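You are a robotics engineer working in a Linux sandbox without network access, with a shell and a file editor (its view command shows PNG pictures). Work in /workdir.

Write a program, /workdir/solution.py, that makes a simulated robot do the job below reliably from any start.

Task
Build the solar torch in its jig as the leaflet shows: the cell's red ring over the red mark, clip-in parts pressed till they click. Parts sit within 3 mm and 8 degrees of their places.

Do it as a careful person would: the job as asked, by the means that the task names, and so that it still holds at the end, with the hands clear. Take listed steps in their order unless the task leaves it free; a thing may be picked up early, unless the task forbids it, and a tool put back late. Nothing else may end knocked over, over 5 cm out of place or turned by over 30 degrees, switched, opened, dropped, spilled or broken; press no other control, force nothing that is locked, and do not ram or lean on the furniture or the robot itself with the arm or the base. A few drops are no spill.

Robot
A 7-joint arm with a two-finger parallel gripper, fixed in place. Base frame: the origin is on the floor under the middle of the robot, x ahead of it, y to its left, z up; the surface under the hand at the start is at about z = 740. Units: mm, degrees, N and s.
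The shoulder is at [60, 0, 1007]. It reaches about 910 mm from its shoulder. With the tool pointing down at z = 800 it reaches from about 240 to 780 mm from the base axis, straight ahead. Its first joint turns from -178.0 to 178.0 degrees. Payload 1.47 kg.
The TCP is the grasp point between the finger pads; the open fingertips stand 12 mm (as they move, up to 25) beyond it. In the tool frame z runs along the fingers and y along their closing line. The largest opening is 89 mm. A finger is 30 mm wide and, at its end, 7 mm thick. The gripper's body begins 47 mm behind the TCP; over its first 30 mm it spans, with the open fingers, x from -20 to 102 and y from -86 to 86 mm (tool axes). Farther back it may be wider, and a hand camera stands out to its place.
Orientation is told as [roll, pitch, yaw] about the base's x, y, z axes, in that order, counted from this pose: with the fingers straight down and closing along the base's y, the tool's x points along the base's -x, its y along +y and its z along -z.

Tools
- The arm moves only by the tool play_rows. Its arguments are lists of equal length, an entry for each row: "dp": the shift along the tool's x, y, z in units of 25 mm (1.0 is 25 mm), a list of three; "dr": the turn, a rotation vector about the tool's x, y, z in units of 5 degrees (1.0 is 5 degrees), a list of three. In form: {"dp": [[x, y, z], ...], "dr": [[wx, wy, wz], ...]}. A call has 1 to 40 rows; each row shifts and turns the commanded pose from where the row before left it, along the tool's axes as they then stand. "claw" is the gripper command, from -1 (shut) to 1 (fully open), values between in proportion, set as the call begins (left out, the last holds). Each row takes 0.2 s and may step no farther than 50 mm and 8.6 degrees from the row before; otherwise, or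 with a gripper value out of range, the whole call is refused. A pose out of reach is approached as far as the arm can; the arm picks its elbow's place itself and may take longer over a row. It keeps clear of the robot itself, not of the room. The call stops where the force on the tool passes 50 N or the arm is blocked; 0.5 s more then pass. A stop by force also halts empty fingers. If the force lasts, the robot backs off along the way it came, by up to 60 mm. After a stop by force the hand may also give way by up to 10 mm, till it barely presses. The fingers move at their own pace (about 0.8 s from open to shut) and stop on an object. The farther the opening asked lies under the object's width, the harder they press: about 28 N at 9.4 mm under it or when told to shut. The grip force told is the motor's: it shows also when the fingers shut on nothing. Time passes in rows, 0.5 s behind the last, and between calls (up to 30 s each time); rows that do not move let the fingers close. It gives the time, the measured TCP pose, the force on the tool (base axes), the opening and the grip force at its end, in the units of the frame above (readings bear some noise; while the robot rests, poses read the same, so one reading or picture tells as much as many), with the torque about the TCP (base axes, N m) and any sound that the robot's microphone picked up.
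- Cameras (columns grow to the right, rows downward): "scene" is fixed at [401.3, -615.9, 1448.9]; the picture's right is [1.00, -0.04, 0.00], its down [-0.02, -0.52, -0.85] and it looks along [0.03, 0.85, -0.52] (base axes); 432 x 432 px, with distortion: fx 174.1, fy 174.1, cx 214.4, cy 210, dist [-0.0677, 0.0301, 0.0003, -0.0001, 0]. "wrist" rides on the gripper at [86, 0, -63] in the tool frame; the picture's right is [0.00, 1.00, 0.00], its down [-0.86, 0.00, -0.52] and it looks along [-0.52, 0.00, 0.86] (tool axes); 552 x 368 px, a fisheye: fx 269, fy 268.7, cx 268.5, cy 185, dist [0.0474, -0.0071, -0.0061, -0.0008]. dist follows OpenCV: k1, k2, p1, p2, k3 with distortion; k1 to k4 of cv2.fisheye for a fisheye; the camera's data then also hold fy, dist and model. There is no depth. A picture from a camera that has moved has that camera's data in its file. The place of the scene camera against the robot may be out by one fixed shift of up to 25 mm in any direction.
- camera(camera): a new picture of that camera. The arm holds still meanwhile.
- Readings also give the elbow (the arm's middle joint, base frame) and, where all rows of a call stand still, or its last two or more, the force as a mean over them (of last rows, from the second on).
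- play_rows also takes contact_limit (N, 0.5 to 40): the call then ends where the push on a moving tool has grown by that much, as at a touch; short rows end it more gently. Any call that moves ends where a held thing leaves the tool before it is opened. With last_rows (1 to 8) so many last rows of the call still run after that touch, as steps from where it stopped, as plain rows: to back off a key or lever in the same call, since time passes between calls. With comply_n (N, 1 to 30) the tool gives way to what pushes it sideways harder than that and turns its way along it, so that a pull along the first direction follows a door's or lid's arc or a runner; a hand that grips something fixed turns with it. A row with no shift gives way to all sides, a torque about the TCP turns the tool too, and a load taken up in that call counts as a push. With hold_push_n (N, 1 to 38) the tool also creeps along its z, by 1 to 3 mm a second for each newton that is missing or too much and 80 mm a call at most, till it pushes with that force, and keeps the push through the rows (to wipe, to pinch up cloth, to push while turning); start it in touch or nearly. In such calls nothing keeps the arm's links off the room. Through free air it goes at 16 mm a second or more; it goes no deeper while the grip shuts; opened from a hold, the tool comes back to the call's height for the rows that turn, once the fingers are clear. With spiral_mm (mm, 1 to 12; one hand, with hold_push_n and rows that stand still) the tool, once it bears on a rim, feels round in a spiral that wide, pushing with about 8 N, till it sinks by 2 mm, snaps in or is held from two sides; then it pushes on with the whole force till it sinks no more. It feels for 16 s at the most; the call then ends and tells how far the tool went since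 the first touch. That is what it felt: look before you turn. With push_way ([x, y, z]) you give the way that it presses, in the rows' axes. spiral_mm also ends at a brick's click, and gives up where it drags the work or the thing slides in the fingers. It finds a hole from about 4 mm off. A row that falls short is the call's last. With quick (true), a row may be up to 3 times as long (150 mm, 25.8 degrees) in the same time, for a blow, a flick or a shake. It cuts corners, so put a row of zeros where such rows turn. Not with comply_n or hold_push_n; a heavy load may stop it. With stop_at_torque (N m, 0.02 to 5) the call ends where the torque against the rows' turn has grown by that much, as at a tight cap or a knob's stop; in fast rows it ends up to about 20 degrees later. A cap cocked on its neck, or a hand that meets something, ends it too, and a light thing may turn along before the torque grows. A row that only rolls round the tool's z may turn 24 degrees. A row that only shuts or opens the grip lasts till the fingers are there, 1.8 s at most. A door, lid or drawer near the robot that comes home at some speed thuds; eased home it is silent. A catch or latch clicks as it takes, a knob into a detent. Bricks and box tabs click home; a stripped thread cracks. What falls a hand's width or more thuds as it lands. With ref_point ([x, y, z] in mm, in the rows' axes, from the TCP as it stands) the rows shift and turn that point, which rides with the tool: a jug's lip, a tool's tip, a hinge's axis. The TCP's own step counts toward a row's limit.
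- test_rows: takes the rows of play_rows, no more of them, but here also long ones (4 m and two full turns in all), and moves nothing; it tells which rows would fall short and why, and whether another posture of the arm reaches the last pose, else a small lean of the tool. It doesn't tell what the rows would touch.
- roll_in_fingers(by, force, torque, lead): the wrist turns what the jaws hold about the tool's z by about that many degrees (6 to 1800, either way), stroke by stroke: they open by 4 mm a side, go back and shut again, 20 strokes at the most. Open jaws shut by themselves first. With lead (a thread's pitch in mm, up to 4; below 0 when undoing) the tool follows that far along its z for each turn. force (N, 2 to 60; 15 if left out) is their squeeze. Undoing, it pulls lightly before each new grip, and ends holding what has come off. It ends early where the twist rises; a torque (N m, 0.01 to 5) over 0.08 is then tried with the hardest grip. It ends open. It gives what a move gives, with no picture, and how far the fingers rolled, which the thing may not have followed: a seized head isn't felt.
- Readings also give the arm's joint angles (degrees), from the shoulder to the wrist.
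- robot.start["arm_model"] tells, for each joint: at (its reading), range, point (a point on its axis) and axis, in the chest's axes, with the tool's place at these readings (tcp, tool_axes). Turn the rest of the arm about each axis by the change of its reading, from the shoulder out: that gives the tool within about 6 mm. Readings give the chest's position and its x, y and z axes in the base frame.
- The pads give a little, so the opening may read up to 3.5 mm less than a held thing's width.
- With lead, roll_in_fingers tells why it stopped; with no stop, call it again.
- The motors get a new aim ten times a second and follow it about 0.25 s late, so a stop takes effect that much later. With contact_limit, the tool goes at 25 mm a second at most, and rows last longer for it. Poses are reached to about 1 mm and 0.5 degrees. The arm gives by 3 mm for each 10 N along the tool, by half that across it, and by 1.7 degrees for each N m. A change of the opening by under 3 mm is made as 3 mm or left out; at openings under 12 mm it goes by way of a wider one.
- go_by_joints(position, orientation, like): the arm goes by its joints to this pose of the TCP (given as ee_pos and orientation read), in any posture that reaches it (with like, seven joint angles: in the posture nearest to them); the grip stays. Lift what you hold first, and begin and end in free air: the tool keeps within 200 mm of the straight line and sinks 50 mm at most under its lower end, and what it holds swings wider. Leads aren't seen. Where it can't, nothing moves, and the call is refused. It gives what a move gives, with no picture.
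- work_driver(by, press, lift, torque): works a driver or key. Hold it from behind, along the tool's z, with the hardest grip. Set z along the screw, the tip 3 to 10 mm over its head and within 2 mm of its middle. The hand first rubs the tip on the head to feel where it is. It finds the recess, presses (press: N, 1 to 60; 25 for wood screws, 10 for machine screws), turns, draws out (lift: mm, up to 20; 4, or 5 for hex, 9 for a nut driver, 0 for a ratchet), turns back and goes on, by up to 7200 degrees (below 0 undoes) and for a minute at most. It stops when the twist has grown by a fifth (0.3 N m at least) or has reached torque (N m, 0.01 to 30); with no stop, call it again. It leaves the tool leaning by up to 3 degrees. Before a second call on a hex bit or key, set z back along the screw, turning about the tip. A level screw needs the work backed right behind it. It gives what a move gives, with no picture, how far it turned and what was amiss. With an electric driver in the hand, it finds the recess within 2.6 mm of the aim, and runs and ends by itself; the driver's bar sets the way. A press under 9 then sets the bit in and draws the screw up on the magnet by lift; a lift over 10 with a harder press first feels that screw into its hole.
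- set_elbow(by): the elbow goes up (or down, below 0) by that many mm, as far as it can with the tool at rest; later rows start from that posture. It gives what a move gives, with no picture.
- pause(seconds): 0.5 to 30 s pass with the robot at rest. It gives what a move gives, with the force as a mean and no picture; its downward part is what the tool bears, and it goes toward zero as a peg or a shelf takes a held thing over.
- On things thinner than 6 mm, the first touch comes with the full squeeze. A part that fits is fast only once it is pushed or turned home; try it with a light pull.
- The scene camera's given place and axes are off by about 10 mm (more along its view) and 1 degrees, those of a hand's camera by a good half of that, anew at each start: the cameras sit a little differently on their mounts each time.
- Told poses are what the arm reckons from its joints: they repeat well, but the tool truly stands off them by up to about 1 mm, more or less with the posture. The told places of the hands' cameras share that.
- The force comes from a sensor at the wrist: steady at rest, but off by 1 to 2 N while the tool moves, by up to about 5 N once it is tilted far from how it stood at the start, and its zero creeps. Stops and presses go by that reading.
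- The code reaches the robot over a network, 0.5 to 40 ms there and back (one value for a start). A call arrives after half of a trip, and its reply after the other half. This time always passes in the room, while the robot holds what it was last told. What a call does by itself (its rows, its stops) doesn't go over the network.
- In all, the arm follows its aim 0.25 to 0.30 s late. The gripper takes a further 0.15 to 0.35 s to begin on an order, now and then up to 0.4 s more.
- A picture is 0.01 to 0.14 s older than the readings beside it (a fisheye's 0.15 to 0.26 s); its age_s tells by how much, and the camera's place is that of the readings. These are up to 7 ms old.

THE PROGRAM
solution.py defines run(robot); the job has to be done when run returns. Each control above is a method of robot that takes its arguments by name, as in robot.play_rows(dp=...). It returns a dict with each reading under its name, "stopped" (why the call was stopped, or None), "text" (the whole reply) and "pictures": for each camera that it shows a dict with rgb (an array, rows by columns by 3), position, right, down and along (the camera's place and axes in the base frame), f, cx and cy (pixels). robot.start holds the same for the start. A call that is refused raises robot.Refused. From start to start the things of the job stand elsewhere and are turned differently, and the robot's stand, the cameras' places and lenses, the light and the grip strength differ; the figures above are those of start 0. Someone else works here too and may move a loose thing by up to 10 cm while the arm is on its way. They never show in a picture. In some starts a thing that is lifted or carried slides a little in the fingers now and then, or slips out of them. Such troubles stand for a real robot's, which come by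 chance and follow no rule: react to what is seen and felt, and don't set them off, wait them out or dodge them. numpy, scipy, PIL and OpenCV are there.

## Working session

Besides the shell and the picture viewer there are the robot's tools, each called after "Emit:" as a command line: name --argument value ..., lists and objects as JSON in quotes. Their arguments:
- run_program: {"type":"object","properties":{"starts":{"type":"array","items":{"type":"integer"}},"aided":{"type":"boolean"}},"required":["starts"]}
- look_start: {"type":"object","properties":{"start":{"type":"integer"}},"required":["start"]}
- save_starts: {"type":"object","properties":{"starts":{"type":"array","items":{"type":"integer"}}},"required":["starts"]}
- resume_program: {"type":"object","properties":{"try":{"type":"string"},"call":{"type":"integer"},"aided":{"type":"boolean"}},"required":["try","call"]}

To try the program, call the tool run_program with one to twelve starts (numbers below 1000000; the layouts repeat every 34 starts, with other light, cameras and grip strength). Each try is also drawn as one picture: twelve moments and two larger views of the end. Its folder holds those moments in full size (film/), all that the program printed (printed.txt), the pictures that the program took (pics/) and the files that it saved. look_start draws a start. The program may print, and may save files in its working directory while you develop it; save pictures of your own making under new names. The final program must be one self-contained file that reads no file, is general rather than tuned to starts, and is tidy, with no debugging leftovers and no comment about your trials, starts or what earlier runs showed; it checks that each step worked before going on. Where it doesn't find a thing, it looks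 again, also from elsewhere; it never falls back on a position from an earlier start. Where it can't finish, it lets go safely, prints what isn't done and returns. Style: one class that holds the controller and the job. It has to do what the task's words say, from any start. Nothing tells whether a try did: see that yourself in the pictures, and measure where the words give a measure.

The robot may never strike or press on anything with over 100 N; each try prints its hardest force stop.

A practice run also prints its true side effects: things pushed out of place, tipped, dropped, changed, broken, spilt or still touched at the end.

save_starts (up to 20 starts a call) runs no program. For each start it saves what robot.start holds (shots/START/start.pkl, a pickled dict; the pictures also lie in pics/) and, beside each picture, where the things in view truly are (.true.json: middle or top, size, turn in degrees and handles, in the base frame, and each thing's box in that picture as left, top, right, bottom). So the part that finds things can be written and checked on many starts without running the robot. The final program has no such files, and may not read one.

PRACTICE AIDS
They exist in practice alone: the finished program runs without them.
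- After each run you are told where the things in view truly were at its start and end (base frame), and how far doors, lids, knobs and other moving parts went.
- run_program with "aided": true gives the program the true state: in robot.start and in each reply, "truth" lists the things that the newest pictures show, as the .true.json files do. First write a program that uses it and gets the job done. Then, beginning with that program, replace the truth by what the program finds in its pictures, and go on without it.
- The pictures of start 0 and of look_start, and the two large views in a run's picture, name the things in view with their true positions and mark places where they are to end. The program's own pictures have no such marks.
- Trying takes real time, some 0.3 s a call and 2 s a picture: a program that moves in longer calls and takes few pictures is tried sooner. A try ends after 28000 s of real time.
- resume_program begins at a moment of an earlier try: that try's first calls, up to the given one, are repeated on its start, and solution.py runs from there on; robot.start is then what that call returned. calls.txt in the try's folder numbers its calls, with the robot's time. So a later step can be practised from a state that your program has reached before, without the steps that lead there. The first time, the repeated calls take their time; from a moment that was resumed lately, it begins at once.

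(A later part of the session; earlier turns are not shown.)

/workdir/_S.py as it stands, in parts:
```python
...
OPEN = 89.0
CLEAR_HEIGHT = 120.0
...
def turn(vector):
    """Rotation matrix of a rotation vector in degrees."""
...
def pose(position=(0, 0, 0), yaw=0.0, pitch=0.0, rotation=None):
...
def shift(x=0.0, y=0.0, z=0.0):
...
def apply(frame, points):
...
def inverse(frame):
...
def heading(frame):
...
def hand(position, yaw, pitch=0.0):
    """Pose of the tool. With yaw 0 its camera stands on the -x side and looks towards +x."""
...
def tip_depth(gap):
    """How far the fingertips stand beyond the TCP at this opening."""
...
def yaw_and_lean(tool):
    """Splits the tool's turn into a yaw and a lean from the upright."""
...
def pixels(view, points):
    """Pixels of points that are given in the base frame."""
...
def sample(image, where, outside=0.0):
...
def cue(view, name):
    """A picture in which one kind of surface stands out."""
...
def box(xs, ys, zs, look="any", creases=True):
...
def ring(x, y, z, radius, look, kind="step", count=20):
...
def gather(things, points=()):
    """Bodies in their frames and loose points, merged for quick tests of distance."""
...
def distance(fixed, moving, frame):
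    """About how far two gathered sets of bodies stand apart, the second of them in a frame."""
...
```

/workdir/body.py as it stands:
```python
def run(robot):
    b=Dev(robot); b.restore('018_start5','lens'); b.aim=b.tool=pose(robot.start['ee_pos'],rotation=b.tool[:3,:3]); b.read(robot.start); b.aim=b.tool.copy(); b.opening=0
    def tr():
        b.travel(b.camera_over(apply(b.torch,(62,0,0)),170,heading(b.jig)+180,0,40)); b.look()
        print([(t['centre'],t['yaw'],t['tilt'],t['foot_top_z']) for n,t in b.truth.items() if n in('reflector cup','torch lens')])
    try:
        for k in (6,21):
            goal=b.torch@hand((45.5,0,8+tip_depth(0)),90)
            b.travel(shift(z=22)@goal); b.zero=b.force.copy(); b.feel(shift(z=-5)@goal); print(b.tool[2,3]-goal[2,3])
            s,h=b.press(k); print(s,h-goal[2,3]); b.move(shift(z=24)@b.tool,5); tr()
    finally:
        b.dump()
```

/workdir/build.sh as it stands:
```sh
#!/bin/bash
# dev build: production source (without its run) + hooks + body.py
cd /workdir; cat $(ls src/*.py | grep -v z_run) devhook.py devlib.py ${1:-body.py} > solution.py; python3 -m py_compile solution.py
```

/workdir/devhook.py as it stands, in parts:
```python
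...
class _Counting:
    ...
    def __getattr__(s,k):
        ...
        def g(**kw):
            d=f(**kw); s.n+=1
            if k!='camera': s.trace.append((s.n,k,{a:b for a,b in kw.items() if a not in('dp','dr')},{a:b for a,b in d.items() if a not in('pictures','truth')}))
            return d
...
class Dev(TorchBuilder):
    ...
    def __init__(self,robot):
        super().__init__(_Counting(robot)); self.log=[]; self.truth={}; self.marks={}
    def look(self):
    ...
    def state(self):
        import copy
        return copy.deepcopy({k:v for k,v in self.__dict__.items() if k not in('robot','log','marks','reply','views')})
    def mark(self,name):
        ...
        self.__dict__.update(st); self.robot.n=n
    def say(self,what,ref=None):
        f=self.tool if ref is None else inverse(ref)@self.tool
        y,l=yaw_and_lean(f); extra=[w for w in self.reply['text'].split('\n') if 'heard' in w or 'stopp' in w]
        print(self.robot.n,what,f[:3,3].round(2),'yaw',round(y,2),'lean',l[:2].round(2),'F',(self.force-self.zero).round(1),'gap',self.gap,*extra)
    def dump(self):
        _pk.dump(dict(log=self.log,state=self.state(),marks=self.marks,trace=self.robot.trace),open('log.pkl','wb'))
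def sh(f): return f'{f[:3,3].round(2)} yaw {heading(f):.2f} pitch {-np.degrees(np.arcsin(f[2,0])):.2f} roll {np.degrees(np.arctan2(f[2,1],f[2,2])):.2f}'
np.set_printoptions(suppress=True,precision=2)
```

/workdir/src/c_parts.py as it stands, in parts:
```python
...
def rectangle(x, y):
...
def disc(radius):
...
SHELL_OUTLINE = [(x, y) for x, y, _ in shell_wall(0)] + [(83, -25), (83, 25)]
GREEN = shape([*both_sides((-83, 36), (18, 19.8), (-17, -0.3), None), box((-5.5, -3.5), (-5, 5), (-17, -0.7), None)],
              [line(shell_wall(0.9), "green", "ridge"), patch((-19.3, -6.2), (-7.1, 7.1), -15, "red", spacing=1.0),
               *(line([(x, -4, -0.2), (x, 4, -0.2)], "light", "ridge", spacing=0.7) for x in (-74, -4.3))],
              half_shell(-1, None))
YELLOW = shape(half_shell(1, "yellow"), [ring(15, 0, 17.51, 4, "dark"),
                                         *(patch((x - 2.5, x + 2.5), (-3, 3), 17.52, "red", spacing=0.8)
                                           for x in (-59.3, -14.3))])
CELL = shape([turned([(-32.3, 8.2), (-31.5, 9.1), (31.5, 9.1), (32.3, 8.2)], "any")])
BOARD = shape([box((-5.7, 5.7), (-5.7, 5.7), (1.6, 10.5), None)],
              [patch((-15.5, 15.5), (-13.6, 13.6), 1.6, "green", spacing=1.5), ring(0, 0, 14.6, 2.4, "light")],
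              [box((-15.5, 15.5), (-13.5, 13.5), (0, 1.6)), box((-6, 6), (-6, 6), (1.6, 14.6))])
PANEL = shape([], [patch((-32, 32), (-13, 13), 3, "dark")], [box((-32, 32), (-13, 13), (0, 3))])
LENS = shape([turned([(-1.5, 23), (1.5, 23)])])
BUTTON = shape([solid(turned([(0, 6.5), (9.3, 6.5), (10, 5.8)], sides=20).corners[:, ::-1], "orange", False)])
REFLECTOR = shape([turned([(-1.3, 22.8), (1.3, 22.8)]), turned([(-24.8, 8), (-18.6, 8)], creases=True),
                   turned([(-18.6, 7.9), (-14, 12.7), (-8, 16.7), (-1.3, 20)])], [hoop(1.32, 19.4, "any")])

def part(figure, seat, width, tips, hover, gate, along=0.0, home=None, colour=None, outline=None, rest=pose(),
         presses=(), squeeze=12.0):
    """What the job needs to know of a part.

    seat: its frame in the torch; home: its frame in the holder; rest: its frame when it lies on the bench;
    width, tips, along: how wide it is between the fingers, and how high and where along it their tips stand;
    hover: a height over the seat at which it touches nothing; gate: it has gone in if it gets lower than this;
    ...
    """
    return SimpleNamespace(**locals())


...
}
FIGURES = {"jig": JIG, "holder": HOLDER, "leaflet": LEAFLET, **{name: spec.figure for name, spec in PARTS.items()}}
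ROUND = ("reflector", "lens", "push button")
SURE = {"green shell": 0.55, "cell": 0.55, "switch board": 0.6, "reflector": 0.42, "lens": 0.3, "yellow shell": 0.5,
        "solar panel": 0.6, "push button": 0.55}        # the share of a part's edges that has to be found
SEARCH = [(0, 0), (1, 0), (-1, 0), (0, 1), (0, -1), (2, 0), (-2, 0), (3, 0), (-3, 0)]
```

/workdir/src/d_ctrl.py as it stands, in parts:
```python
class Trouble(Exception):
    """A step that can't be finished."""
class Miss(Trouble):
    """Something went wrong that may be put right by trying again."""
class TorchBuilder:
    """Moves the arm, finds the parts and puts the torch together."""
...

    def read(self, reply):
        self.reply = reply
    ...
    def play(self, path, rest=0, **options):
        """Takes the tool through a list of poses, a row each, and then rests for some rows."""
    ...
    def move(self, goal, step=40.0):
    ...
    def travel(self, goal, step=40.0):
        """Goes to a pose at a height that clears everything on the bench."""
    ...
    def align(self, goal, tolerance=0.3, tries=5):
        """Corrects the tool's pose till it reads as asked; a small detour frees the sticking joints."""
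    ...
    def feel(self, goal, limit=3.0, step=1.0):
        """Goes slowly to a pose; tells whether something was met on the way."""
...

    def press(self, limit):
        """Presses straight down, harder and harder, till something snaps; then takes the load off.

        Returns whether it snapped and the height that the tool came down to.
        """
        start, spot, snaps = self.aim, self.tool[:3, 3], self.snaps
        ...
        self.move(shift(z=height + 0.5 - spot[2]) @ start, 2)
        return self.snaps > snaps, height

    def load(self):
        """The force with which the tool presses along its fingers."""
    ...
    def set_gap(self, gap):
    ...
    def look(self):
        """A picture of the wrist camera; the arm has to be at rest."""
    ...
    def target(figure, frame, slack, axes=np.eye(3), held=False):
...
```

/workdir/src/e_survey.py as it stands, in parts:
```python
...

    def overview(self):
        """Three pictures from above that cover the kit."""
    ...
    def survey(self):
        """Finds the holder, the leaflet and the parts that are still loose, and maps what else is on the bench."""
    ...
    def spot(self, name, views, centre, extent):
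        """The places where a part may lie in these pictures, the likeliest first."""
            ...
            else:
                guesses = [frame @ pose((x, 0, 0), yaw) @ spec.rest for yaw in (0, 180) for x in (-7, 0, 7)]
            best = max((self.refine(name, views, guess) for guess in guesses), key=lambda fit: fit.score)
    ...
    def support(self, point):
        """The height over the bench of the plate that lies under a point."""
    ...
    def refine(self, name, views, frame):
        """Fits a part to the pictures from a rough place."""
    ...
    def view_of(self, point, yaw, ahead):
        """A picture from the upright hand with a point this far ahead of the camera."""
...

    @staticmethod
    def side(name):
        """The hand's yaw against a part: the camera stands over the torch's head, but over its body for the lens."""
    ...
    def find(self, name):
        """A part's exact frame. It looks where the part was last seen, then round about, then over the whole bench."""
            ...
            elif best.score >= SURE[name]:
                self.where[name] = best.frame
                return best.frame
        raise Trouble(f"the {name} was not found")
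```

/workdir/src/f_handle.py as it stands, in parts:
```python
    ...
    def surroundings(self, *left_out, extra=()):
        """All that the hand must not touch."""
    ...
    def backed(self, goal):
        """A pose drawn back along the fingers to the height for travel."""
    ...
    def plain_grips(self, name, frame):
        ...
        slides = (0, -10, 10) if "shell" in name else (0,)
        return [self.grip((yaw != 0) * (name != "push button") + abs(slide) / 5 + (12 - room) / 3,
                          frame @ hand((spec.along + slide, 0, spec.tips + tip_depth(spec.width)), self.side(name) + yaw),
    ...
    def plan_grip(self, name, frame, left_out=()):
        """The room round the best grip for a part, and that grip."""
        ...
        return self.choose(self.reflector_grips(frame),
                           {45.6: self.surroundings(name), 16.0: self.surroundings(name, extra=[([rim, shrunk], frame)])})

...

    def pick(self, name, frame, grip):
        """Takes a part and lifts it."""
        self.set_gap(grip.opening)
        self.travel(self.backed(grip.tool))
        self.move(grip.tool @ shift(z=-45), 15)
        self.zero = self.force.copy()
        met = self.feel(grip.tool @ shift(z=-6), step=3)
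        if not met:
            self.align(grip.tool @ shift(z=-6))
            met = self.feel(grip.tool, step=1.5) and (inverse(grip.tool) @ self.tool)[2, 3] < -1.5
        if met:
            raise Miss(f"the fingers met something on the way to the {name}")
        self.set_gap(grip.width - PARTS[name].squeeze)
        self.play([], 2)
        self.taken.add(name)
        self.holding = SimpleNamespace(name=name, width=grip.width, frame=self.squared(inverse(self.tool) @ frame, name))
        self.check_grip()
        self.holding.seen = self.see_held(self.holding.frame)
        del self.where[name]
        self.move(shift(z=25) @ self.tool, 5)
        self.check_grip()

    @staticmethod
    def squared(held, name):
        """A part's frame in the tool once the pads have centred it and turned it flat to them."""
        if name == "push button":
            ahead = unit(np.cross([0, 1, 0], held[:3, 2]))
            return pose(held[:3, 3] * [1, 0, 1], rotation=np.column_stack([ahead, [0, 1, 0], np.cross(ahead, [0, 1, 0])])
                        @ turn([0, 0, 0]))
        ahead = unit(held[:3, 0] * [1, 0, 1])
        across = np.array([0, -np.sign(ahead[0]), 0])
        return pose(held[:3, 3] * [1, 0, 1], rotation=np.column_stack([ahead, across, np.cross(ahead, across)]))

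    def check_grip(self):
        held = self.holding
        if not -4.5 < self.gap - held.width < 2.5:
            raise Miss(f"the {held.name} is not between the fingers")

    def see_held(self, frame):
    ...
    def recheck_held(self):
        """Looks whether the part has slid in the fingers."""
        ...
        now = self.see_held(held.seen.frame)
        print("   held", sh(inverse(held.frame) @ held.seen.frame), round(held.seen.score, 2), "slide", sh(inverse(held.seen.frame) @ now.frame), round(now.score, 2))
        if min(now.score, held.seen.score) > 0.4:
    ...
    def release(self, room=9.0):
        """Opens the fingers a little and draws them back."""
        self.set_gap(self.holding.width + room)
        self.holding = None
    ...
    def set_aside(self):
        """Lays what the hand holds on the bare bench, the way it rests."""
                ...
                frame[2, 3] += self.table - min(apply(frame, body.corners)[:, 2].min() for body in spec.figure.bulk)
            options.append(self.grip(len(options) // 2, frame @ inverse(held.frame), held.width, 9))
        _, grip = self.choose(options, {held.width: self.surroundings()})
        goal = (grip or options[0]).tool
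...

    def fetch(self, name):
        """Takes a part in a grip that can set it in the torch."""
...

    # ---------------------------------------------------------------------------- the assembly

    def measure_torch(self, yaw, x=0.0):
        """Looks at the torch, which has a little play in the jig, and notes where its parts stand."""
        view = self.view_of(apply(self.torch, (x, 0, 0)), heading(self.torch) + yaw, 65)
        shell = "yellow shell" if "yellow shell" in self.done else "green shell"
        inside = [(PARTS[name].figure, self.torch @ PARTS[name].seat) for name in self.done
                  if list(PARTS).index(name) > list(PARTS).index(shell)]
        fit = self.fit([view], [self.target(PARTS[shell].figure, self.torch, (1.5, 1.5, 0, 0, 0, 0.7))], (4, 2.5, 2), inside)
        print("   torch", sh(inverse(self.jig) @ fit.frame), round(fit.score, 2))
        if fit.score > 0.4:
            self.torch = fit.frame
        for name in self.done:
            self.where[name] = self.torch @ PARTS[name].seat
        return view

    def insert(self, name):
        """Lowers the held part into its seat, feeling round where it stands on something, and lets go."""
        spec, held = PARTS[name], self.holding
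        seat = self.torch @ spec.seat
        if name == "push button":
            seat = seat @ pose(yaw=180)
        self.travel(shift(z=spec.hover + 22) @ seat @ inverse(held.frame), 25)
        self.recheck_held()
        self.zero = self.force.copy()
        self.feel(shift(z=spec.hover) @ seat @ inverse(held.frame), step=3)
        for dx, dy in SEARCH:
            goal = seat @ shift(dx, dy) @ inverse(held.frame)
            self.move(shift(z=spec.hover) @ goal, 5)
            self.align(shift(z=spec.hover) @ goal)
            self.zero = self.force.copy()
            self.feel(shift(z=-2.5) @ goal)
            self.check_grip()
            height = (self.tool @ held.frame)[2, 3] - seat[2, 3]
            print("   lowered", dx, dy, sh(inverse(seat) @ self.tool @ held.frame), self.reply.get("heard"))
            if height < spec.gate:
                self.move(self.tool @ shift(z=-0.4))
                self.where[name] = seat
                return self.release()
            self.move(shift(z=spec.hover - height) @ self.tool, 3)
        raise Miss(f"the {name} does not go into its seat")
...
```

View /workdir/v/a.png

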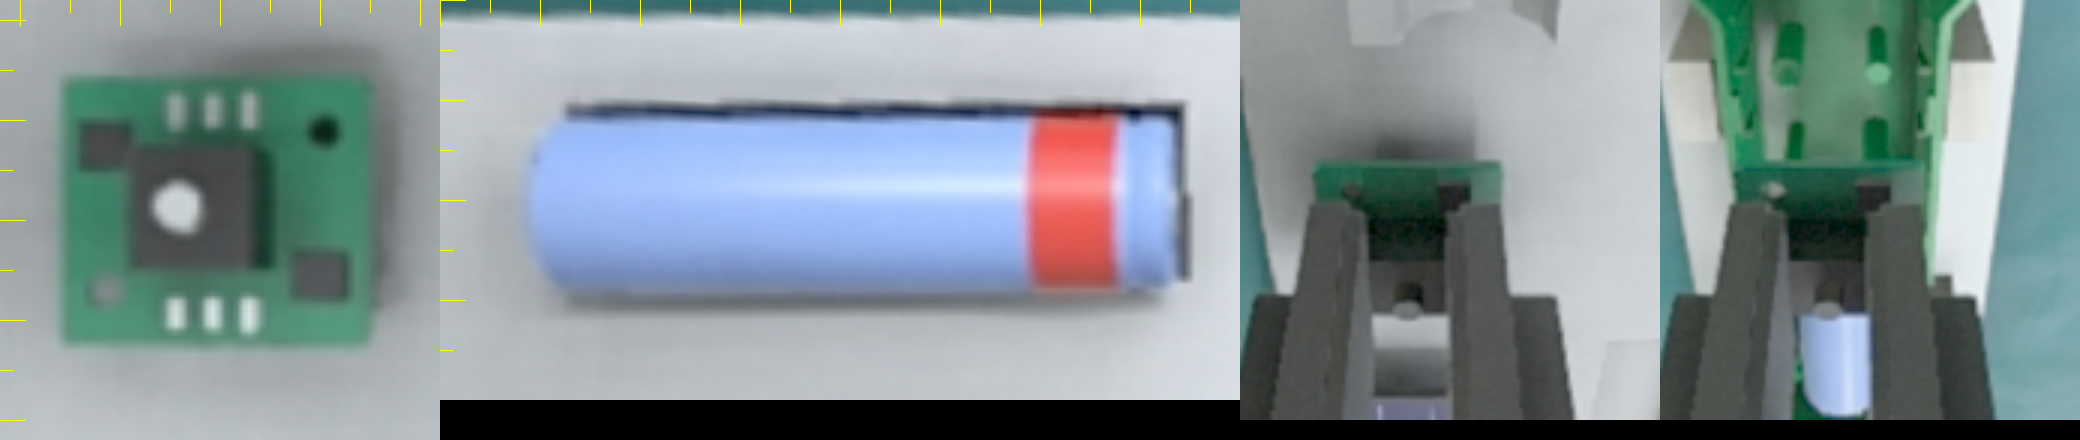

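```bash
cd /workdir && python3 - <<'E'
p='src/c_parts.py'; s=open(p).read()
a=s.index('def part(figure'); z=s.index('FIGURES =')
s=s[:a]+'''def part(figure, seat, width, tips, hover, gate, along=0.0, squeeze=12.0, home=None, colour=None, outline=None,
         rest=pose(), tops=(), clips=False):
    """What the job needs to know of a part.

    seat: its frame in the torch; home: its frame in the holder; rest: its frame when it lies on the bench;
    width, tips, along: how wide it is between the fingers, and how high and where along it their tips stand;
    squeeze: how far under that width the fingers are told to go; colour, outline: how it looks from above;
    hover: a height over the seat at which it touches nothing; gate: it has gone in if it gets lower than this;
    tops: x and z of points on it once it is home, with the hand's yaw to touch them; clips: it has to click.
    """
    return SimpleNamespace(**locals())


PARTS = {
    "green shell": part(GREEN, pose(), 39.6, -15, 18, 2.5, along=-24, colour="green", outline=SHELL_OUTLINE,
                        rest=pose((0, 0, 22.5), pitch=-4.2)),
    "cell": part(CELL, shift(-39.7, 0, -6), 18, -2, 19, 12.8, home=pose((-75, -24, 18), 180), colour="blue",
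                 outline=rectangle(32, 9), rest=shift(z=9), tops=[(-39.7, 2.5, 180)], clips=True),
    "switch board": part(BOARD, shift(15.3, 0, -1.2), 12, 5.8, 8, 2.2, home=shift(-5, 20, 22), colour="green",
                         outline=rectangle(15, 13)),
    "reflector": part(REFLECTOR, shift(69), 45.6, -3.5, 14, 6.0, outline=disc(20), tops=[(69, 23, 180), (43.5, 8, 90)]),
    "lens": part(LENS, shift(75.7), 46, -3.5, 14, 6.0, along=11, home=shift(104, 14, 26), outline=disc(23),
                 tops=[(72, 23, 180)]),
    "yellow shell": part(YELLOW, pose(), 39.6, 3, 14, 6.0, along=-10, colour="yellow", outline=SHELL_OUTLINE,
                         tops=[(-37, 17.4, 180)], clips=True),
    "solar panel": part(PANEL, shift(-36.8, 0, 17.4), 26, -0.3, 8, 5.0, squeeze=4, home=shift(-75, 22, 22),
                        colour="blue", outline=rectangle(32, 13), tops=[(-37, 20.3, 180)], clips=True),
    "push button": part(BUTTON, shift(15, 0, 17.1), 13, 3.5, 10, 5.0, squeeze=4, colour="orange", outline=disc(6.5),
                        tops=[(15, 27.1, 180)], clips=True),
}
'''+s[z:]
open(p,'w').write(s)

p='src/e_survey.py'; s=open(p).read()
s=s.replace('''    def overview(self):''','''    def feel_height(self):
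        """Touches the jig's plate with the fingertips and corrects the heights that the camera gave."""
        error = self.touch(self.jig @ hand((-25, 0, 8 + tip_depth(0)), 180))
        if abs(error) > 3:
            self.survey()
            raise Miss("something lies on the jig")
        lift = shift(z=error)
        self.mount, self.jig, self.table = inverse(lift) @ self.mount, lift @ self.jig, self.table + error
        self.where = {name: lift @ frame for name, frame in self.where.items()}
        self.note("height", round(error, 2))

    def overview(self):''')
s=s.replace('''                guesses = [frame @ pose((x, 0, 0), yaw) @ spec.rest for''','''                guesses = [frame @ pose((x, 0, self.support(frame[:3, 3])), yaw) @ spec.rest for''')
s=s.replace('''                self.where[name] = best.frame
                return best.frame
        raise Trouble(f"the {name} was not found")
''','''                self.note("found", name, round(best.score, 2))
                self.where[name] = self.ring_ahead(views[0], best.frame) if name == "cell" else best.frame
                return self.where[name]
        raise Trouble(f"the {name} was not found")

    @staticmethod
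    def ring_ahead(view, frame):
        """The cell's frame with x towards its red ring."""
        ahead, behind = (sample(cue(view, "red"), pixels(view, apply(frame, [(x, y, 8) for y in (-4, 0, 4)]))).mean()
                         for x in (23, -23))
        return frame if ahead > behind else frame @ pose(yaw=180)
''')
open(p,'w').write(s)

p='src/d_ctrl.py'; s=open(p).read()
s=s.replace('''    def press(self, limit):''','''    def touch(self, goal):
        """Comes down with shut fingers onto what is expected at a pose; tells how much higher it was met."""
        self.set_gap(0)
        self.travel(shift(z=20) @ goal)
        self.align(shift(z=20) @ goal, 0.5, 3)
        self.zero = self.force.copy()
        self.feel(shift(z=-4) @ goal)
        return self.tool[2, 3] - goal[2, 3]

    def press(self, limit):''')
s=s.replace('''        Returns whether it snapped and the height that the tool came down to.
''','''        Returns how far the tool has sunk.
''').replace("        return self.snaps > snaps, height","        return spot[2] - height")
s=s.replace('''    def read(self, reply):''','''    def note(self, *words):
        pass

    def read(self, reply):''')
open(p,'w').write(s)

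p='src/f_handle.py'; s=open(p).read()
s=s.replace('''{45.6: self.surroundings(name), 16.0: self.surroundings(name, extra=[([rim, shrunk], frame)])})''','''{45.6: self.surroundings(name, *left_out),
                            16.0: self.surroundings(name, *left_out, extra=[([rim, shrunk], frame)])})''')
s=s.replace('''        return [self.grip((yaw != 0)''','''        if name == "lens":
            return [self.grip(k + (12 - room) / 3, turned_lens @ hand((spec.along, 0, spec.tips + tip_depth(spec.width)), 0),
                              spec.width, room)
                    for k, turned_lens in enumerate((frame, frame @ pose(yaw=180))) for room in (12, 7)]
        return [self.grip((yaw != 0)''')
a=s.index('    def pick(self'); z=s.index('    @staticmethod\n    def squared')
s=s[:a]+'''    def pick(self, name, frame, grip):
        """Takes a part and lifts it."""
        self.set_gap(grip.opening)
        self.travel(self.backed(grip.tool))
        self.move(grip.tool @ shift(z=-45), 15)
        last = self.refine(name, [self.look()], frame)
        self.note("last look", sh(inverse(frame) @ last.frame), round(last.score, 2))
        if last.score < 0.5 * SURE[name] or np.linalg.norm(last.frame[:3, 3] - frame[:3, 3]) > 4:
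            raise Miss(f"the {name} is no longer where it was")
        if name == "lens" and frame[:3, 0] @ grip.tool[:3, 0] > 0:
            frame = frame @ pose(yaw=180)
        self.close_on(name, grip)
        self.holding = SimpleNamespace(name=name, grip=grip, frame=self.squared(inverse(self.tool) @ frame, name))
        self.holding.seen = self.see_held(self.holding.frame)
        self.lift()

    def close_on(self, name, grip):
        """Feels the open fingers down round a part and shuts them on it."""
        self.zero = self.force.copy()
        met = self.feel(grip.tool @ shift(z=-6), step=3)
        if not met:
            self.align(grip.tool @ shift(z=-6))
            met = self.feel(grip.tool, step=1.5) and (inverse(grip.tool) @ self.tool)[2, 3] < -1.5
        if met:
            raise Miss(f"the fingers met something on the way to the {name}")
        self.set_gap(grip.width - PARTS[name].squeeze)
        self.play([], 2)
        if not self.grips(grip.width):
            self.set_gap(grip.opening)
            raise Miss(f"the fingers did not get hold of the {name}")

    def lift(self):
        self.taken.add(self.holding.name)
        self.where.pop(self.holding.name, None)
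        self.move(shift(z=25) @ self.tool, 5)
        self.check_grip()

'''+s[z:]
s=s.replace('''rotation=np.column_stack([ahead, [0, 1, 0], np.cross(ahead, [0, 1, 0])])
                        @ turn([0, 0, 0]))''','''rotation=np.column_stack([ahead, [0, 1, 0], np.cross(ahead, [0, 1, 0])]))''')
s=s.replace('''    def check_grip(self):
        held = self.holding
        if not -4.5 < self.gap - held.width < 2.5:
            raise Miss(f"the {held.name} is not between the fingers")
''','''    def grips(self, width):
        return -3.5 < self.gap - width < 2.5 and self.reply["finger_force"] > 5

    def check_grip(self):
        if not self.grips(self.holding.grip.width):
            raise Miss(f"the {self.holding.name} has left the fingers")
''')
s=s.replace('''        print("   held", sh(inverse(held.frame) @ held.seen.frame), round(held.seen.score, 2), "slide", sh(inverse(held.seen.frame) @ now.frame), round(now.score, 2))''',
'''        self.note("held", sh(inverse(held.frame) @ held.seen.frame), round(held.seen.score, 2), "slide", sh(inverse(held.seen.frame) @ now.frame), round(now.score, 2))''')
s=s.replace('self.set_gap(self.holding.width + room)','self.set_gap(self.holding.grip.width + room)')
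s=s.replace('held.frame), held.width, 9))','held.frame), held.grip.width, 9))').replace('{held.width: self.surroundings()}','{held.grip.width: self.surroundings()}')
a=s.index('    def fetch(self')
s=s[:a]+'''    def take(self, name):
        """Finds a part and picks it up, after putting aside a loose part that leaves the fingers no room."""
        frame = self.find(name)
        room, grip = self.plan_grip(name, frame)
        self.note("grip", name, round(room, 1), grip and (grip.direct, grip.width, grip.opening, yaw_and_lean(grip.tool)))
        for other in LOOSE:
            if room < 1.5 and other != name and other in self.where and other not in self.done:
                if self.plan_grip(name, frame, [other])[0] > room + 0.7:
                    self.put_away(other)
                    frame = self.find(name)
                    room, grip = self.plan_grip(name, frame)
        if room < 0.3:
            raise Trouble(f"the fingers have no room at the {name}")
        self.pick(name, frame, grip)

    def put_away(self, name):
        frame = self.find(name)
        room, grip = self.plan_grip(name, frame)
        self.note("away", name, round(room, 1), grip and (grip.direct, grip.width, grip.opening, yaw_and_lean(grip.tool)))
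        if room < 0.3:
            raise Trouble(f"the {name} is in the way and the fingers have no room at it")
        self.pick(name, frame, grip)
        self.set_aside()

    def fetch(self, name):
        """Takes a part in a grip that can set it in the torch."""
        for _ in range(4):
            self.take(name)
            if self.holding.grip.direct:
                return
            self.set_aside()
        raise Trouble(f"the {name} could not be turned for the torch")
'''
open(p,'w').write(s)
open('src/g_job.py','w').write('''
    # ---------------------------------------------------------------------------- the assembly

    def clear_jig(self):
        """Puts aside the small parts that lie on the jig or close by it."""
        room = gather([([box((-112, 112), (-50, 50), (0, 60))], self.jig)])
        for name in ("reflector", "push button"):
            if name in self.where and distance(room, gather([(FIGURES[name].bulk, pose())]), self.where[name]) < 8:
                self.put_away(name)
        self.feel_height()
        self.torch = self.jig @ shift(z=40)

    def measure_torch(self):
        """Looks at the torch, which has a little play in the jig, and notes where its parts stand."""
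        self.set_gap(OPEN)
        view = self.view_of(apply(self.torch, (20, 0, 0)), heading(self.torch) + 180, 65)
        shell = "yellow shell" if "yellow shell" in self.done else "green shell"
        inside = [(PARTS[name].figure, self.torch @ PARTS[name].seat) for name in self.done
                  if list(PARTS).index(name) > list(PARTS).index(shell)]
        fit = self.fit([view], [self.target(PARTS[shell].figure, self.torch, (1.5, 1.5, 0, 0, 0, 0.7))], (4, 2.5, 2), inside)
        self.note("torch", sh(inverse(self.jig) @ fit.frame), round(fit.score, 2))
        if fit.score > 0.4:
            self.torch = fit.frame
        for name in self.done:
            self.where[name] = self.torch @ PARTS[name].seat
        return view

    def insert(self, name):
        """Lowers the held part into its seat, feeling round where it stands on something."""
        spec, held = PARTS[name], self.holding
        seat = self.torch @ spec.seat
        if name == "push button":
            seat = seat @ pose(yaw=180)
        self.travel(shift(z=spec.hover + 22) @ seat @ inverse(held.frame), 25)
        self.recheck_held()
        self.zero = self.force.copy()
        self.feel(shift(z=spec.hover) @ seat @ inverse(held.frame), step=3)
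        for dx, dy in SEARCH:
            goal = seat @ shift(dx, dy) @ inverse(held.frame)
            self.move(shift(z=spec.hover) @ goal, 5)
            self.align(shift(z=spec.hover) @ goal)
            self.zero = self.force.copy()
            self.feel(shift(z=-2.5) @ goal)
            self.check_grip()
            height = (self.tool @ held.frame)[2, 3] - seat[2, 3]
            self.note("lowered", dx, dy, sh(inverse(seat) @ self.tool @ held.frame), self.reply.get("heard"))
            if height < spec.gate:
                self.move(self.tool @ shift(z=-0.4))
                self.where[name] = seat
                return
            self.move(shift(z=spec.hover - height) @ self.tool, 3)
        raise Miss(f"the {name} does not go into its seat")

    def stands_home(self, name):
        """Touches a part from above, presses it till it clicks if it is a clip-in part, and tells if it is down."""
        spec, down = PARTS[name], True
        for x, top, yaw in spec.tops:
            height = first = self.touch(self.torch @ hand((x, 0, top + tip_depth(0)), yaw))
            if spec.clips:
                height -= self.press(36)
            self.note("top", name, round(first, 1), round(height, 1), self.snaps)
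            self.move(shift(z=14) @ self.tool, 5)
            down &= abs(height) < 1.5
        return down

    def install(self, name):
        self.fetch(name)
        snaps = self.snaps
        self.insert(name)
        self.release()
        if not self.stands_home(name) or (PARTS[name].clips and self.snaps == snaps):
            raise Trouble(f"the {name} is not home")
        self.done.append(name)
        view = self.measure_torch()
        seat = self.torch @ PARTS[name].seat
        fit = self.fit([view], [self.target(PARTS[name].figure, seat, (2, 2, 1, 1, 2, 2))], (4, 2.5, 2))
        self.note("seated", name, sh(inverse(seat) @ fit.frame), round(fit.score, 2))

    # --------------------------------------------------------------------------------- the job

    def free_hand(self):
        """Lays down what the hand still holds and draws it back from the bench."""
        held = self.holding
        if held is not None and not self.grips(held.grip.width):
            below = apply(self.tool @ held.frame, (0, 0, 0))
            self.where[held.name] = pose((*below[:2], self.table), heading(self.tool @ held.frame)) @ PARTS[held.name].rest
            self.holding = None
        if self.tool[2, 3] < self.table + CLEAR_HEIGHT - 20:
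            self.move(self.backed(self.tool), 10)
        if self.holding is not None:
            self.set_aside()

    def attempt(self, step, *arguments):
        """Does a step; after a mishap it frees the hand and begins the step anew."""
        for _ in range(6):
            try:
                self.free_hand()
                return step(*arguments)
            except Miss as mishap:
                print(f"Trying again: {mishap}.")
        raise Trouble("a step failed again and again")

    def build(self):
        try:
            for step in (self.find_jig, self.calibrate, self.survey, self.clear_jig):
                self.attempt(step)
            for name in PARTS:
                self.attempt(self.install, name)
            print("The torch is built.")
        except (Trouble, self.robot.Refused) as trouble:
            print(f"Stopped: {trouble}. Not fitted: {', '.join(name for name in PARTS if name not in self.done)}.")
        try:
            self.attempt(self.set_gap, OPEN)
            self.move(shift(z=50) @ self.tool)
        except (Trouble, self.robot.Refused) as trouble:
            print(f"The hand could not be drawn clear: {trouble}.")
''')
p='src/c_parts.py'; s=open(p).read()
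s=s.replace('''ROUND = ''','''LOOSE = ("push button", "reflector", "yellow shell")
ROUND = ''')
open(p,'w').write(s)
open('src/z_run.py','w').write('''

def run(robot):
    TorchBuilder(robot).build()
''')
p='devhook.py'; s=open(p).read()
s=s.replace('''    def say(''','''    def note(self,*w):
        self.notes.append(f"{self.robot.n} "+' '.join(str(x) for x in w))
    def attempt(self,step,*a):
        def logged(*a):
            try: return step(*a)
            except Trouble as e: self.note('!!',type(e).__name__,e); raise
        r=super().attempt(logged,*a)
        self.marks[a[0] if a else step.__name__]=(self.robot.n,self.state()); return r
    def say(''').replace("self.log=[]; ","self.log=[]; self.notes=[]; ").replace("'reply','views')","'reply','views','notes')").replace("trace=self.robot.trace)","trace=self.robot.trace,notes=self.notes)")
s=s.replace("def sh(f): return f'{f[:3,3].round(2)} yaw {heading(f):.2f} pitch {-np.degrees(np.arcsin(f[2,0])):.2f} roll {np.degrees(np.arctan2(f[2,1],f[2,2])):.2f}'","def sh(f): return '(%.1f %.1f %.1f y%.1f p%.1f r%.1f)'%(*f[:3,3],heading(f),-np.degrees(np.arcsin(f[2,0])),np.degrees(np.arctan2(f[2,1],f[2,2])))")
s=s.replace("if k!='camera': s.trace.append((s.n,k,{a:b for a,b in kw.items() if a not in('dp','dr')},{a:b for a,b in d.items() if a not in('pictures','truth')}))","if k!='camera': s.trace.append((s.n,k,{a:b for a,b in kw.items() if a not in('dp','dr')},{a:b for a,b in d.items() if a not in('pictures','truth')}))")
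open(p,'w').write(s)
E
cat > full.py <<'E'
def run(robot):
    b=Dev(robot)
    try: b.build()
    finally: b.dump()
E
cat > nt.py <<'E'
import pickle,sys,glob,re
for r in sorted(glob.glob(f'/workdir/runs/{sys.argv[1]}*/log.pkl')):
    d=pickle.load(open(r,'rb')); print('==',r.split('/')[3])
    N=[n for n in d['notes'] if len(sys.argv)<3 or re.search(sys.argv[2],n)]
    print('\n'.join(N[-int(sys.argv[3]):] if len(sys.argv)>3 else N))
E
./build.sh full.py
```

```text
(no output)
```

Emit:
run_program --starts '[5,3,9,14]' --aided true

```text
start 5: the program ran to its end; ended at 341 s after 188 calls; force stops 0; side effects: none; picture: runs/027_start5/film.png
truly, at the start (base frame, mm): green torch shell middle [654.0, 245.0, 751.0], turned 3.0 degrees; switch board middle [700.0, 72.0, 769.0], turned -92.0 degrees; reflector cup middle [633.0, 320.0, 753.0], turned -168.0 degrees; torch lens middle [689.0, -37.0, 766.0], turned -92.0 degrees; torch cell middle [658.0, 143.0, 758.0], turned 88.0 degrees; yellow torch shell middle [652.0, -127.0, 753.0], turned -177.0 degrees; narrow solar panel middle [704.0, 142.0, 764.0], turned -92.0 degrees; push button middle [715.0, -14.0, 759.0], turned -49.0 degrees; blue terminal block middle [552.0, -229.0, 755.0], turned -90.0 degrees; yellow fuse middle [552.0, -279.0, 755.0], turned -90.0 degrees; relay middle [607.0, -230.0, 761.0], turned -90.0 degrees; green terminal block middle [552.0, -330.0, 755.0], turned 90.0 degrees; grey terminal block middle [607.0, -279.0, 755.0], turned -90.0 degrees; component holder middle [607.0, -280.0, 746.0], turned -90.0 degrees; relay middle [607.0, -330.0, 761.0], turned 90.0 degrees; capacitor middle [662.0, -230.0, 765.0], turned -90.0 degrees
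truly, at the end (base frame, mm): green torch shell middle [557.0, 78.0, 768.0], turned -90.0 degrees; switch board middle [558.0, 63.0, 786.0], turned -90.0 degrees; reflector cup middle [557.0, 21.0, 780.0], turned -90.0 degrees; torch lens middle [689.0, -37.0, 766.0], turned -92.0 degrees; torch cell middle [558.0, 118.0, 774.0], turned -91.0 degrees; yellow torch shell middle [652.0, -127.0, 753.0], turned -177.0 degrees; narrow solar panel middle [704.0, 142.0, 764.0], turned -92.0 degrees; push button middle [715.0, -14.0, 759.0], turned -49.0 degrees; torch parts holder middle [680.0, 67.0, 759.0], turned -92.0 degrees; blue terminal block middle [552.0, -229.0, 755.0], turned -90.0 degrees; relay middle [607.0, -230.0, 761.0], turned -90.0 degrees; capacitor middle [662.0, -230.0, 765.0], turned -90.0 degrees; torch leaflet middle [876.0, 120.0, 873.0], turned -92.0 degrees; yellow fuse middle [552.0, -279.0, 755.0], turned -90.0 degrees; grey terminal block middle [607.0, -279.0, 755.0], turned -90.0 degrees; component holder middle [607.0, -280.0, 746.0], turned -90.0 degrees
Stopped: the reflector is not home. Not fitted: reflector, lens, yellow shell, solar panel, push button.

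start 3: the program ran to its end; ended at 440 s after 225 calls; force stops 0; side effects: none; picture: runs/027_start3/film.png
truly, at the start (base frame, mm): green torch shell middle [384.0, -478.0, 751.0], turned -86.0 degrees; switch board middle [169.0, -634.0, 769.0], turned 178.0 degrees; reflector cup middle [194.0, -448.0, 753.0], turned 4.0 degrees; torch cell middle [240.0, -591.0, 758.0], turned -2.0 degrees; yellow torch shell middle [-30.0, -625.0, 753.0], turned -75.0 degrees; narrow solar panel middle [238.0, -638.0, 764.0], turned 178.0 degrees; push button middle [109.0, -542.0, 753.0], turned -78.0 degrees; lantern globe middle [568.0, -472.0, 777.0], turned 180.0 degrees; mirror disc middle [486.0, -472.0, 748.0], turned -180.0 degrees
truly, at the end (base frame, mm): green torch shell middle [177.0, -507.0, 768.0], turned -180.0 degrees; switch board middle [162.0, -508.0, 786.0], turned -180.0 degrees; reflector cup middle [120.0, -508.0, 781.0], turned -179.0 degrees; torch lens middle [60.0, -622.0, 766.0], turned 178.0 degrees; torch cell middle [217.0, -507.0, 774.0], turned -180.0 degrees; yellow torch shell middle [-30.0, -625.0, 753.0], turned -75.0 degrees; narrow solar panel middle [238.0, -638.0, 764.0], turned 178.0 degrees; push button middle [223.0, -347.0, 745.0], turned 12.0 degrees; torch parts holder middle [164.0, -613.0, 759.0], turned 178.0 degrees; blue terminal block middle [-129.0, -502.0, 755.0], turned 180.0 degrees; relay middle [-130.0, -557.0, 761.0], turned 180.0 degrees; capacitor middle [-130.0, -612.0, 765.0], turned -180.0 degrees; torch leaflet middle [80.0, -824.0, 873.0], turned 180.0 degrees; yellow fuse middle [-179.0, -502.0, 755.0], turned 180.0 degrees; grey terminal block middle [-179.0, -557.0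, 755.0], turned 180.0 degrees; component holder middle [-180.0, -557.0, 746.0], turned -180.0 degrees
Stopped: the reflector is not home. Not fitted: reflector, lens, yellow shell, solar panel, push button.

start 9: the program ran to its end; ended at 340 s after 175 calls; force stops 0; side effects: none; picture: runs/027_start9/film.png
truly, at the start (base frame, mm): green torch shell middle [628.0, 264.0, 751.0], turned 5.0 degrees; switch board middle [689.0, 81.0, 769.0], turned -84.0 degrees; reflector cup middle [604.0, 28.0, 760.0], turned -180.0 degrees; torch lens middle [692.0, -28.0, 766.0], turned -84.0 degrees; torch cell middle [638.0, 146.0, 758.0], turned 96.0 degrees; yellow torch shell middle [544.0, -119.0, 753.0], turned -17.0 degrees; narrow solar panel middle [684.0, 151.0, 764.0], turned -84.0 degrees; push button middle [678.0, 325.0, 745.0], turned -50.0 degrees; mirror disc middle [522.0, 386.0, 748.0], turned -90.0 degrees; lantern globe middle [522.0, 468.0, 777.0], turned -90.0 degrees; light bar middle [617.0, 405.0, 769.0], turned -90.0 degrees; light bar middle [617.0, 447.0, 769.0], turned -90.0 degrees; thumb bolt middle [723.0, 402.0, 814.0], turned -90.0 degrees; light bar middle [617.0, 489.0, 769.0], turned -90.0 degrees; thumb bolt middle [723.0, 454.0, 814.0], turned -90.0 degrees; light bar holder middle [617.0, 468.0, 749.0], turned -90.0 degrees
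truly, at the end (base frame, mm): green torch shell middle [557.0, 77.0, 768.0], turned -89.0 degrees; switch board middle [557.0, 63.0, 786.0], turned -88.0 degrees; reflector cup middle [604.0, 28.0, 760.0], turned -180.0 degrees; torch lens middle [692.0, -28.0, 766.0], turned -84.0 degrees; torch cell middle [557.0, 117.0, 774.0], turned -88.0 degrees; yellow torch shell middle [544.0, -119.0, 753.0], turned -17.0 degrees; narrow solar panel middle [684.0, 151.0, 764.0], turned -84.0 degrees; relay middle [607.0, -329.0, 761.0], turned 90.0 degrees; green terminal block middle [552.0, -329.0, 755.0], turned 90.0 degrees; grey terminal block middle [607.0, -279.0, 755.0], turned -90.0 degrees; yellow fuse middle [552.0, -279.0, 755.0], turned -90.0 degrees; component holder middle [607.0, -279.0, 746.0], turned -90.0 degrees; capacitor middle [662.0, -279.0, 765.0], turned 90.0 degrees; relay middle [607.0, -229.0, 761.0], turned -90.0 degrees; blue terminal block middle [552.0, -229.0, 755.0], turned -90.0 degrees; capacitor middle [662.0, -229.0, 765.0], turned -90.0 degrees
Stopped: the reflector was not found. Not fitted: reflector, lens, yellow shell, solar panel, push button.

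start 14: the program ran to its end; ended at 692 s after 1309 calls; force stops 0; side effects: none; picture: runs/027_start14/film.png
truly, at the start (base frame, mm): green torch shell middle [332.0, -490.0, 751.0], turned -73.0 degrees; switch board middle [115.0, -674.0, 769.0], turned 174.0 degrees; reflector cup middle [79.0, -518.0, 761.0], turned -5.0 degrees; torch lens middle [7.0, -655.0, 766.0], turned 174.0 degrees; torch cell middle [189.0, -637.0, 758.0], turned -6.0 degrees; yellow torch shell middle [-87.0, -593.0, 753.0], turned 90.0 degrees; narrow solar panel middle [184.0, -683.0, 764.0], turned 174.0 degrees; push button middle [34.0, -622.0, 759.0], turned -153.0 degrees; mirror disc middle [436.0, -472.0, 748.0], turned -180.0 degrees; lantern globe middle [518.0, -472.0, 777.0], turned 180.0 degrees; light bar middle [454.0, -567.0, 769.0], turned -180.0 degrees; thumb bolt middle [451.0, -673.0, 814.0], turned -180.0 degrees; light bar middle [496.0, -567.0, 769.0], turned -180.0 degrees; thumb bolt middle [503.0, -673.0, 814.0], turned -180.0 degrees; light bar middle [538.0, -567.0, 769.0], turned -180.0 degrees; light bar holder middle [517.0, -567.0, 749.0], turned -180.0 degrees
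truly, at the end (base frame, mm): green torch shell middle [127.0, -507.0, 768.0], turned -180.0 degrees; switch board middle [113.0, -507.0, 786.0], turned -180.0 degrees; reflector cup middle [49.0, -555.0, 759.0], turned -91.0 degrees; torch lens middle [7.0, -655.0, 766.0], turned 174.0 degrees; torch cell middle [167.0, -507.0, 774.0], turned -180.0 degrees; yellow torch shell middle [-87.0, -593.0, 753.0], turned 90.0 degrees; narrow solar panel middle [184.0, -683.0, 764.0], turned 174.0 degrees; lantern foot middle [718.0, -537.0, 750.0], turned -180.0 degrees; lamp core middle [593.0, -472.0, 759.0], turned -172.0 degrees; light bar middle [580.0, -567.0, 769.0], turned -180.0 degrees; light bar middle [538.0, -567.0, 769.0], turned -180.0 degrees; lantern pillar middle [602.0, -672.0, 794.0], turned -180.0 degrees; lantern globe middle [518.0, -472.0, 777.0], turned 180.0 degrees; light bar holder middle [517.0, -567.0, 749.0], turned -180.0 degrees; lantern pillar middle [554.0, -672.0, 794.0], turned -180.0 degrees; light bar middle [496.0, -567.0, 769.0], turned -180.0 degrees
Trying again: the green shell does not go into its seat.
Trying again: the green shell does not go into its seat.
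Trying again: the fingers met something on the way to the reflector.
Stopped: the fingers have no room at the reflector. Not fitted: reflector, lens, yellow shell, solar panel, push button.
```

```bash
cd /workdir && python3 nt.py 027_start5; python3 nt.py 027_start3; python3 nt.py 027_start9 "!!|found|away|height"; python3 nt.py 027_start14 "!!|found|away|height|grip|lowered 0 0|last"
```

```text
== 027_start5
29 height -1.69
33 found green shell 0.93
33 grip green shell 4.7 (True, 39.6, 51.6, (-177.07745776858695, array([ 0.21, -4.19,  0.  ])))
37 last look (-0.1 -0.2 0.0 y-0.0 p-0.0 r-0.0) 0.89
45 held (0.7 -0.3 1.0 y-0.4 p-0.4 r-0.0) 0.85 slide (-0.8 -0.4 -0.0 y0.0 p1.8 r-0.0) 0.65
50 lowered 0 0 (0.1 -0.4 10.7 y-0.1 p0.0 r0.1) None
54 lowered 1 0 (0.6 0.4 11.7 y0.1 p-0.1 r-0.0) None
61 lowered -1 0 (-1.0 0.3 0.8 y0.3 p-0.1 r-0.0) None
67 torch (-0.4 0.3 40.0 y-0.5 p-0.0 r0.0) 0.83
67 seated green shell (-0.2 -0.0 -0.0 y-0.1 p-0.7 r0.1) 0.96
69 found cell 0.99
69 grip cell 2.0 (True, 18, 30, (-91.36291469537547, array([ 0., -0.,  0.])))
73 last look (0.2 -0.1 0.0 y-0.1 p-0.0 r0.0) 0.89
81 held (0.1 -0.1 -0.1 y-0.0 p-0.5 r-0.0) 0.73 slide (0.6 -0.1 0.1 y-0.0 p0.7 r-0.0) 0.93
85 lowered 0 0 (-0.4 0.3 11.0 y-0.2 p0.0 r-0.1) None
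97 top cell 6.8 0.1 1
101 torch (-0.5 0.2 40.0 y-0.2 p-0.0 r0.0) 0.84
101 seated cell (0.3 0.1 0.1 y-0.5 p0.1 r0.0) 0.81
103 found switch board 1.0
103 grip switch board 13.8 (True, 12, 24, (88.34006775443031, array([ 0., -0.,  0.])))
107 last look (0.3 0.2 0.0 y-0.5 p-0.0 r0.0) 0.87
115 held (0.6 -0.0 -0.1 y-0.0 p0.3 r-0.0) 0.26 slide (-1.1 0.0 0.3 y0.0 p-0.6 r0.0) 0.24
121 lowered 0 0 (0.2 0.8 0.0 y0.2 p-0.3 r0.0) None
127 torch (-0.4 0.4 40.0 y-0.1 p-0.0 r0.0) 0.85
127 seated switch board (0.2 0.3 0.0 y-0.3 p0.1 r0.1) 0.71
133 found reflector 0.87
150 grip reflector 4.0 (True, 45.6, 57.6, (169.1309105207293, array([17.25, 20.6 , -0.  ])))
154 last look (0.8 -0.2 -0.3 y-0.1 p-0.2 r-0.1) 0.78
164 held (0.7 0.0 -1.2 y-0.0 p-3.9 r0.0) 0.61 slide (0.1 -0.1 -0.1 y0.0 p0.1 r-0.0) 0.74
172 lowered 0 0 (-0.4 -0.1 4.9 y-0.1 p-0.2 r-0.1) None
179 top reflector 2.0 2.0 1
184 top reflector -0.6 -0.6 1
185 !! Trouble the reflector is not home
== 027_start3
31 found reflector 0.83
33 away reflector 3.2 (True, 45.6, 57.6, (179.7027174642509, array([-13.59, -31.93,   0.  ])))
37 last look (-0.6 -0.2 -0.6 y-0.1 p-0.2 r-0.0) 0.86
60 found push button 0.91
60 away push button 2.2 (True, 13, 25, (89.78113811949413, array([ 0., -0.,  0.])))
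64 last look (-0.0 -0.1 0.0 y-0.0 p-0.0 r0.0) 0.62
83 height -0.37
87 found green shell 0.98
87 grip green shell 4.7 (True, 39.6, 51.6, (93.29352839023484, array([-4.19, -0.24,  0.  ])))
91 last look (0.3 -0.3 -0.0 y-0.1 p-0.0 r-0.0) 0.89
100 held (0.6 -0.0 0.8 y-0.1 p-0.4 r-0.0) 0.82 slide (0.0 0.0 -0.1 y0.1 p0.1 r-0.0) 0.77
105 lowered 0 0 (-0.4 0.1 -0.0 y0.3 p-0.3 r-0.2) None
111 torch (-0.1 0.5 40.0 y-0.1 p-0.0 r0.0) 0.88
111 seated green shell (-0.4 -0.0 -0.2 y-0.0 p-0.8 r0.1) 0.95
113 found cell 0.91
113 grip cell 2.0 (True, 18, 30, (178.11545941247468, array([ 0., -0.,  0.])))
117 last look (0.1 -0.0 0.0 y-0.0 p-0.0 r0.0) 0.89
127 held (0.2 0.0 -0.1 y-0.0 p-0.3 r0.0) 0.76 slide (0.3 -0.0 0.1 y-0.0 p0.5 r-0.0) 0.9
131 lowered 0 0 (0.2 0.3 10.7 y0.1 p-0.0 r-0.2) None
145 top cell 6.3 0.1 1
149 torch (-0.3 0.4 40.0 y0.2 p-0.0 r0.0) 0.88
149 seated cell (0.1 0.1 0.1 y-0.3 p0.4 r-0.0) 0.69
151 found switch board 0.99
151 grip switch board 13.8 (True, 12, 24, (-1.8387264903640674, array([ 0., -0.,  0.])))
155 last look (0.1 -0.1 0.0 y0.4 p-0.0 r0.0) 0.97
168 held (0.9 0.0 -0.2 y-0.0 p0.4 r-0.0) 0.2 slide (-0.9 0.0 0.2 y-0.0 p-1.2 r-0.0) 0.21
175 lowered 0 0 (-0.1 0.5 -0.2 y-0.1 p0.0 r0.1) None
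181 torch (-0.2 0.6 40.0 y0.2 p-0.0 r0.0) 0.95
181 seated switch board (0.3 0.0 -0.0 y-0.0 p0.3 r0.0) 0.49
187 found reflector 0.83
188 grip reflector 9.2 (True, 45.6, 57.6, (-179.87127719673478, array([  0.07, -31.78,   0.  ])))
192 last look (-0.6 -0.0 -0.9 y-0.3 p0.0 r-0.2) 0.86
204 held (-0.5 -0.0 -0.4 y0.0 p-0.2 r-0.0) 0.82 slide (-0.0 -0.1 0.1 y0.0 p0.2 r-0.0) 0.83
210 lowered 0 0 (0.5 0.2 4.9 y0.2 p-0.0 r0.2) None
217 top reflector 2.5 2.5 1
221 top reflector 0.4 0.4 1
222 !! Trouble the reflector is not home
== 027_start9
29 height 0.24
33 found green shell 0.96
57 found cell 0.98
96 found switch board 0.98
174 !! Trouble the reflector was not found
== 027_start14
30 height 0.17
34 found green shell 0.91
34 grip green shell 4.7 (True, 39.6, 51.6, (107.10069914858818, array([-4.01, -1.24,  0.  ])))
38 last look (-0.1 0.2 0.0 y-0.0 p-0.0 r-0.0) 0.88
52 lowered 0 0 (-0.4 -1.4 12.5 y0.2 p0.6 r-0.3) None
96 !! Miss the green shell does not go into its seat
105 found green shell 0.94
105 grip green shell 4.7 (True, 39.6, 51.6, (-179.60170740137949, array([ 0.03, -4.2 ,  0.  ])))
109 last look (-0.5 -0.3 0.0 y-0.1 p-0.0 r-0.0) 0.82
125 lowered 0 0 (-0.5 -0.6 9.9 y-0.2 p0.5 r-0.1) None
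180 !! Miss the green shell does not go into its seat
189 found green shell 0.87
189 grip green shell 4.7 (True, 39.6, 51.6, (-179.8290583415933, array([ 0.01, -4.2 ,  0.  ])))
193 last look (0.1 -0.2 -0.0 y-0.0 p-0.0 r-0.0) 0.83
216 lowered 0 0 (-0.4 0.4 8.6 y0.3 p0.1 r0.1) None
233 found cell 0.95
233 grip cell 2.0 (True, 18, 30, (174.22749418778764, array([ 0., -0.,  0.])))
237 last look (0.0 0.1 0.0 y0.1 p-0.0 r0.0) 0.85
255 lowered 0 0 (0.1 0.1 10.7 y-0.2 p-0.1 r0.1) None
273 found switch board 0.99
273 grip switch board 13.8 (True, 12, 24, (-5.724852980497988, array([ 0., -0.,  0.])))
277 last look (0.5 -0.1 0.0 y-0.2 p-0.0 r0.0) 0.96
294 lowered 0 0 (0.1 0.4 -0.1 y-0.0 p0.0 r0.2) None
330 found reflector 0.62
340 grip reflector 37.8 (True, 45.6, 57.6, (97.46294611965835, array([-26.91, -30.98,   0.  ])))
344 last look (0.3 -0.0 -0.0 y-0.4 p-2.8 r-0.2) 0.23
346 !! Miss the fingers met something on the way to the reflector
372 found reflector 0.64
684 grip reflector -inf None
1308 !! Trouble the fingers have no room at the reflector
```

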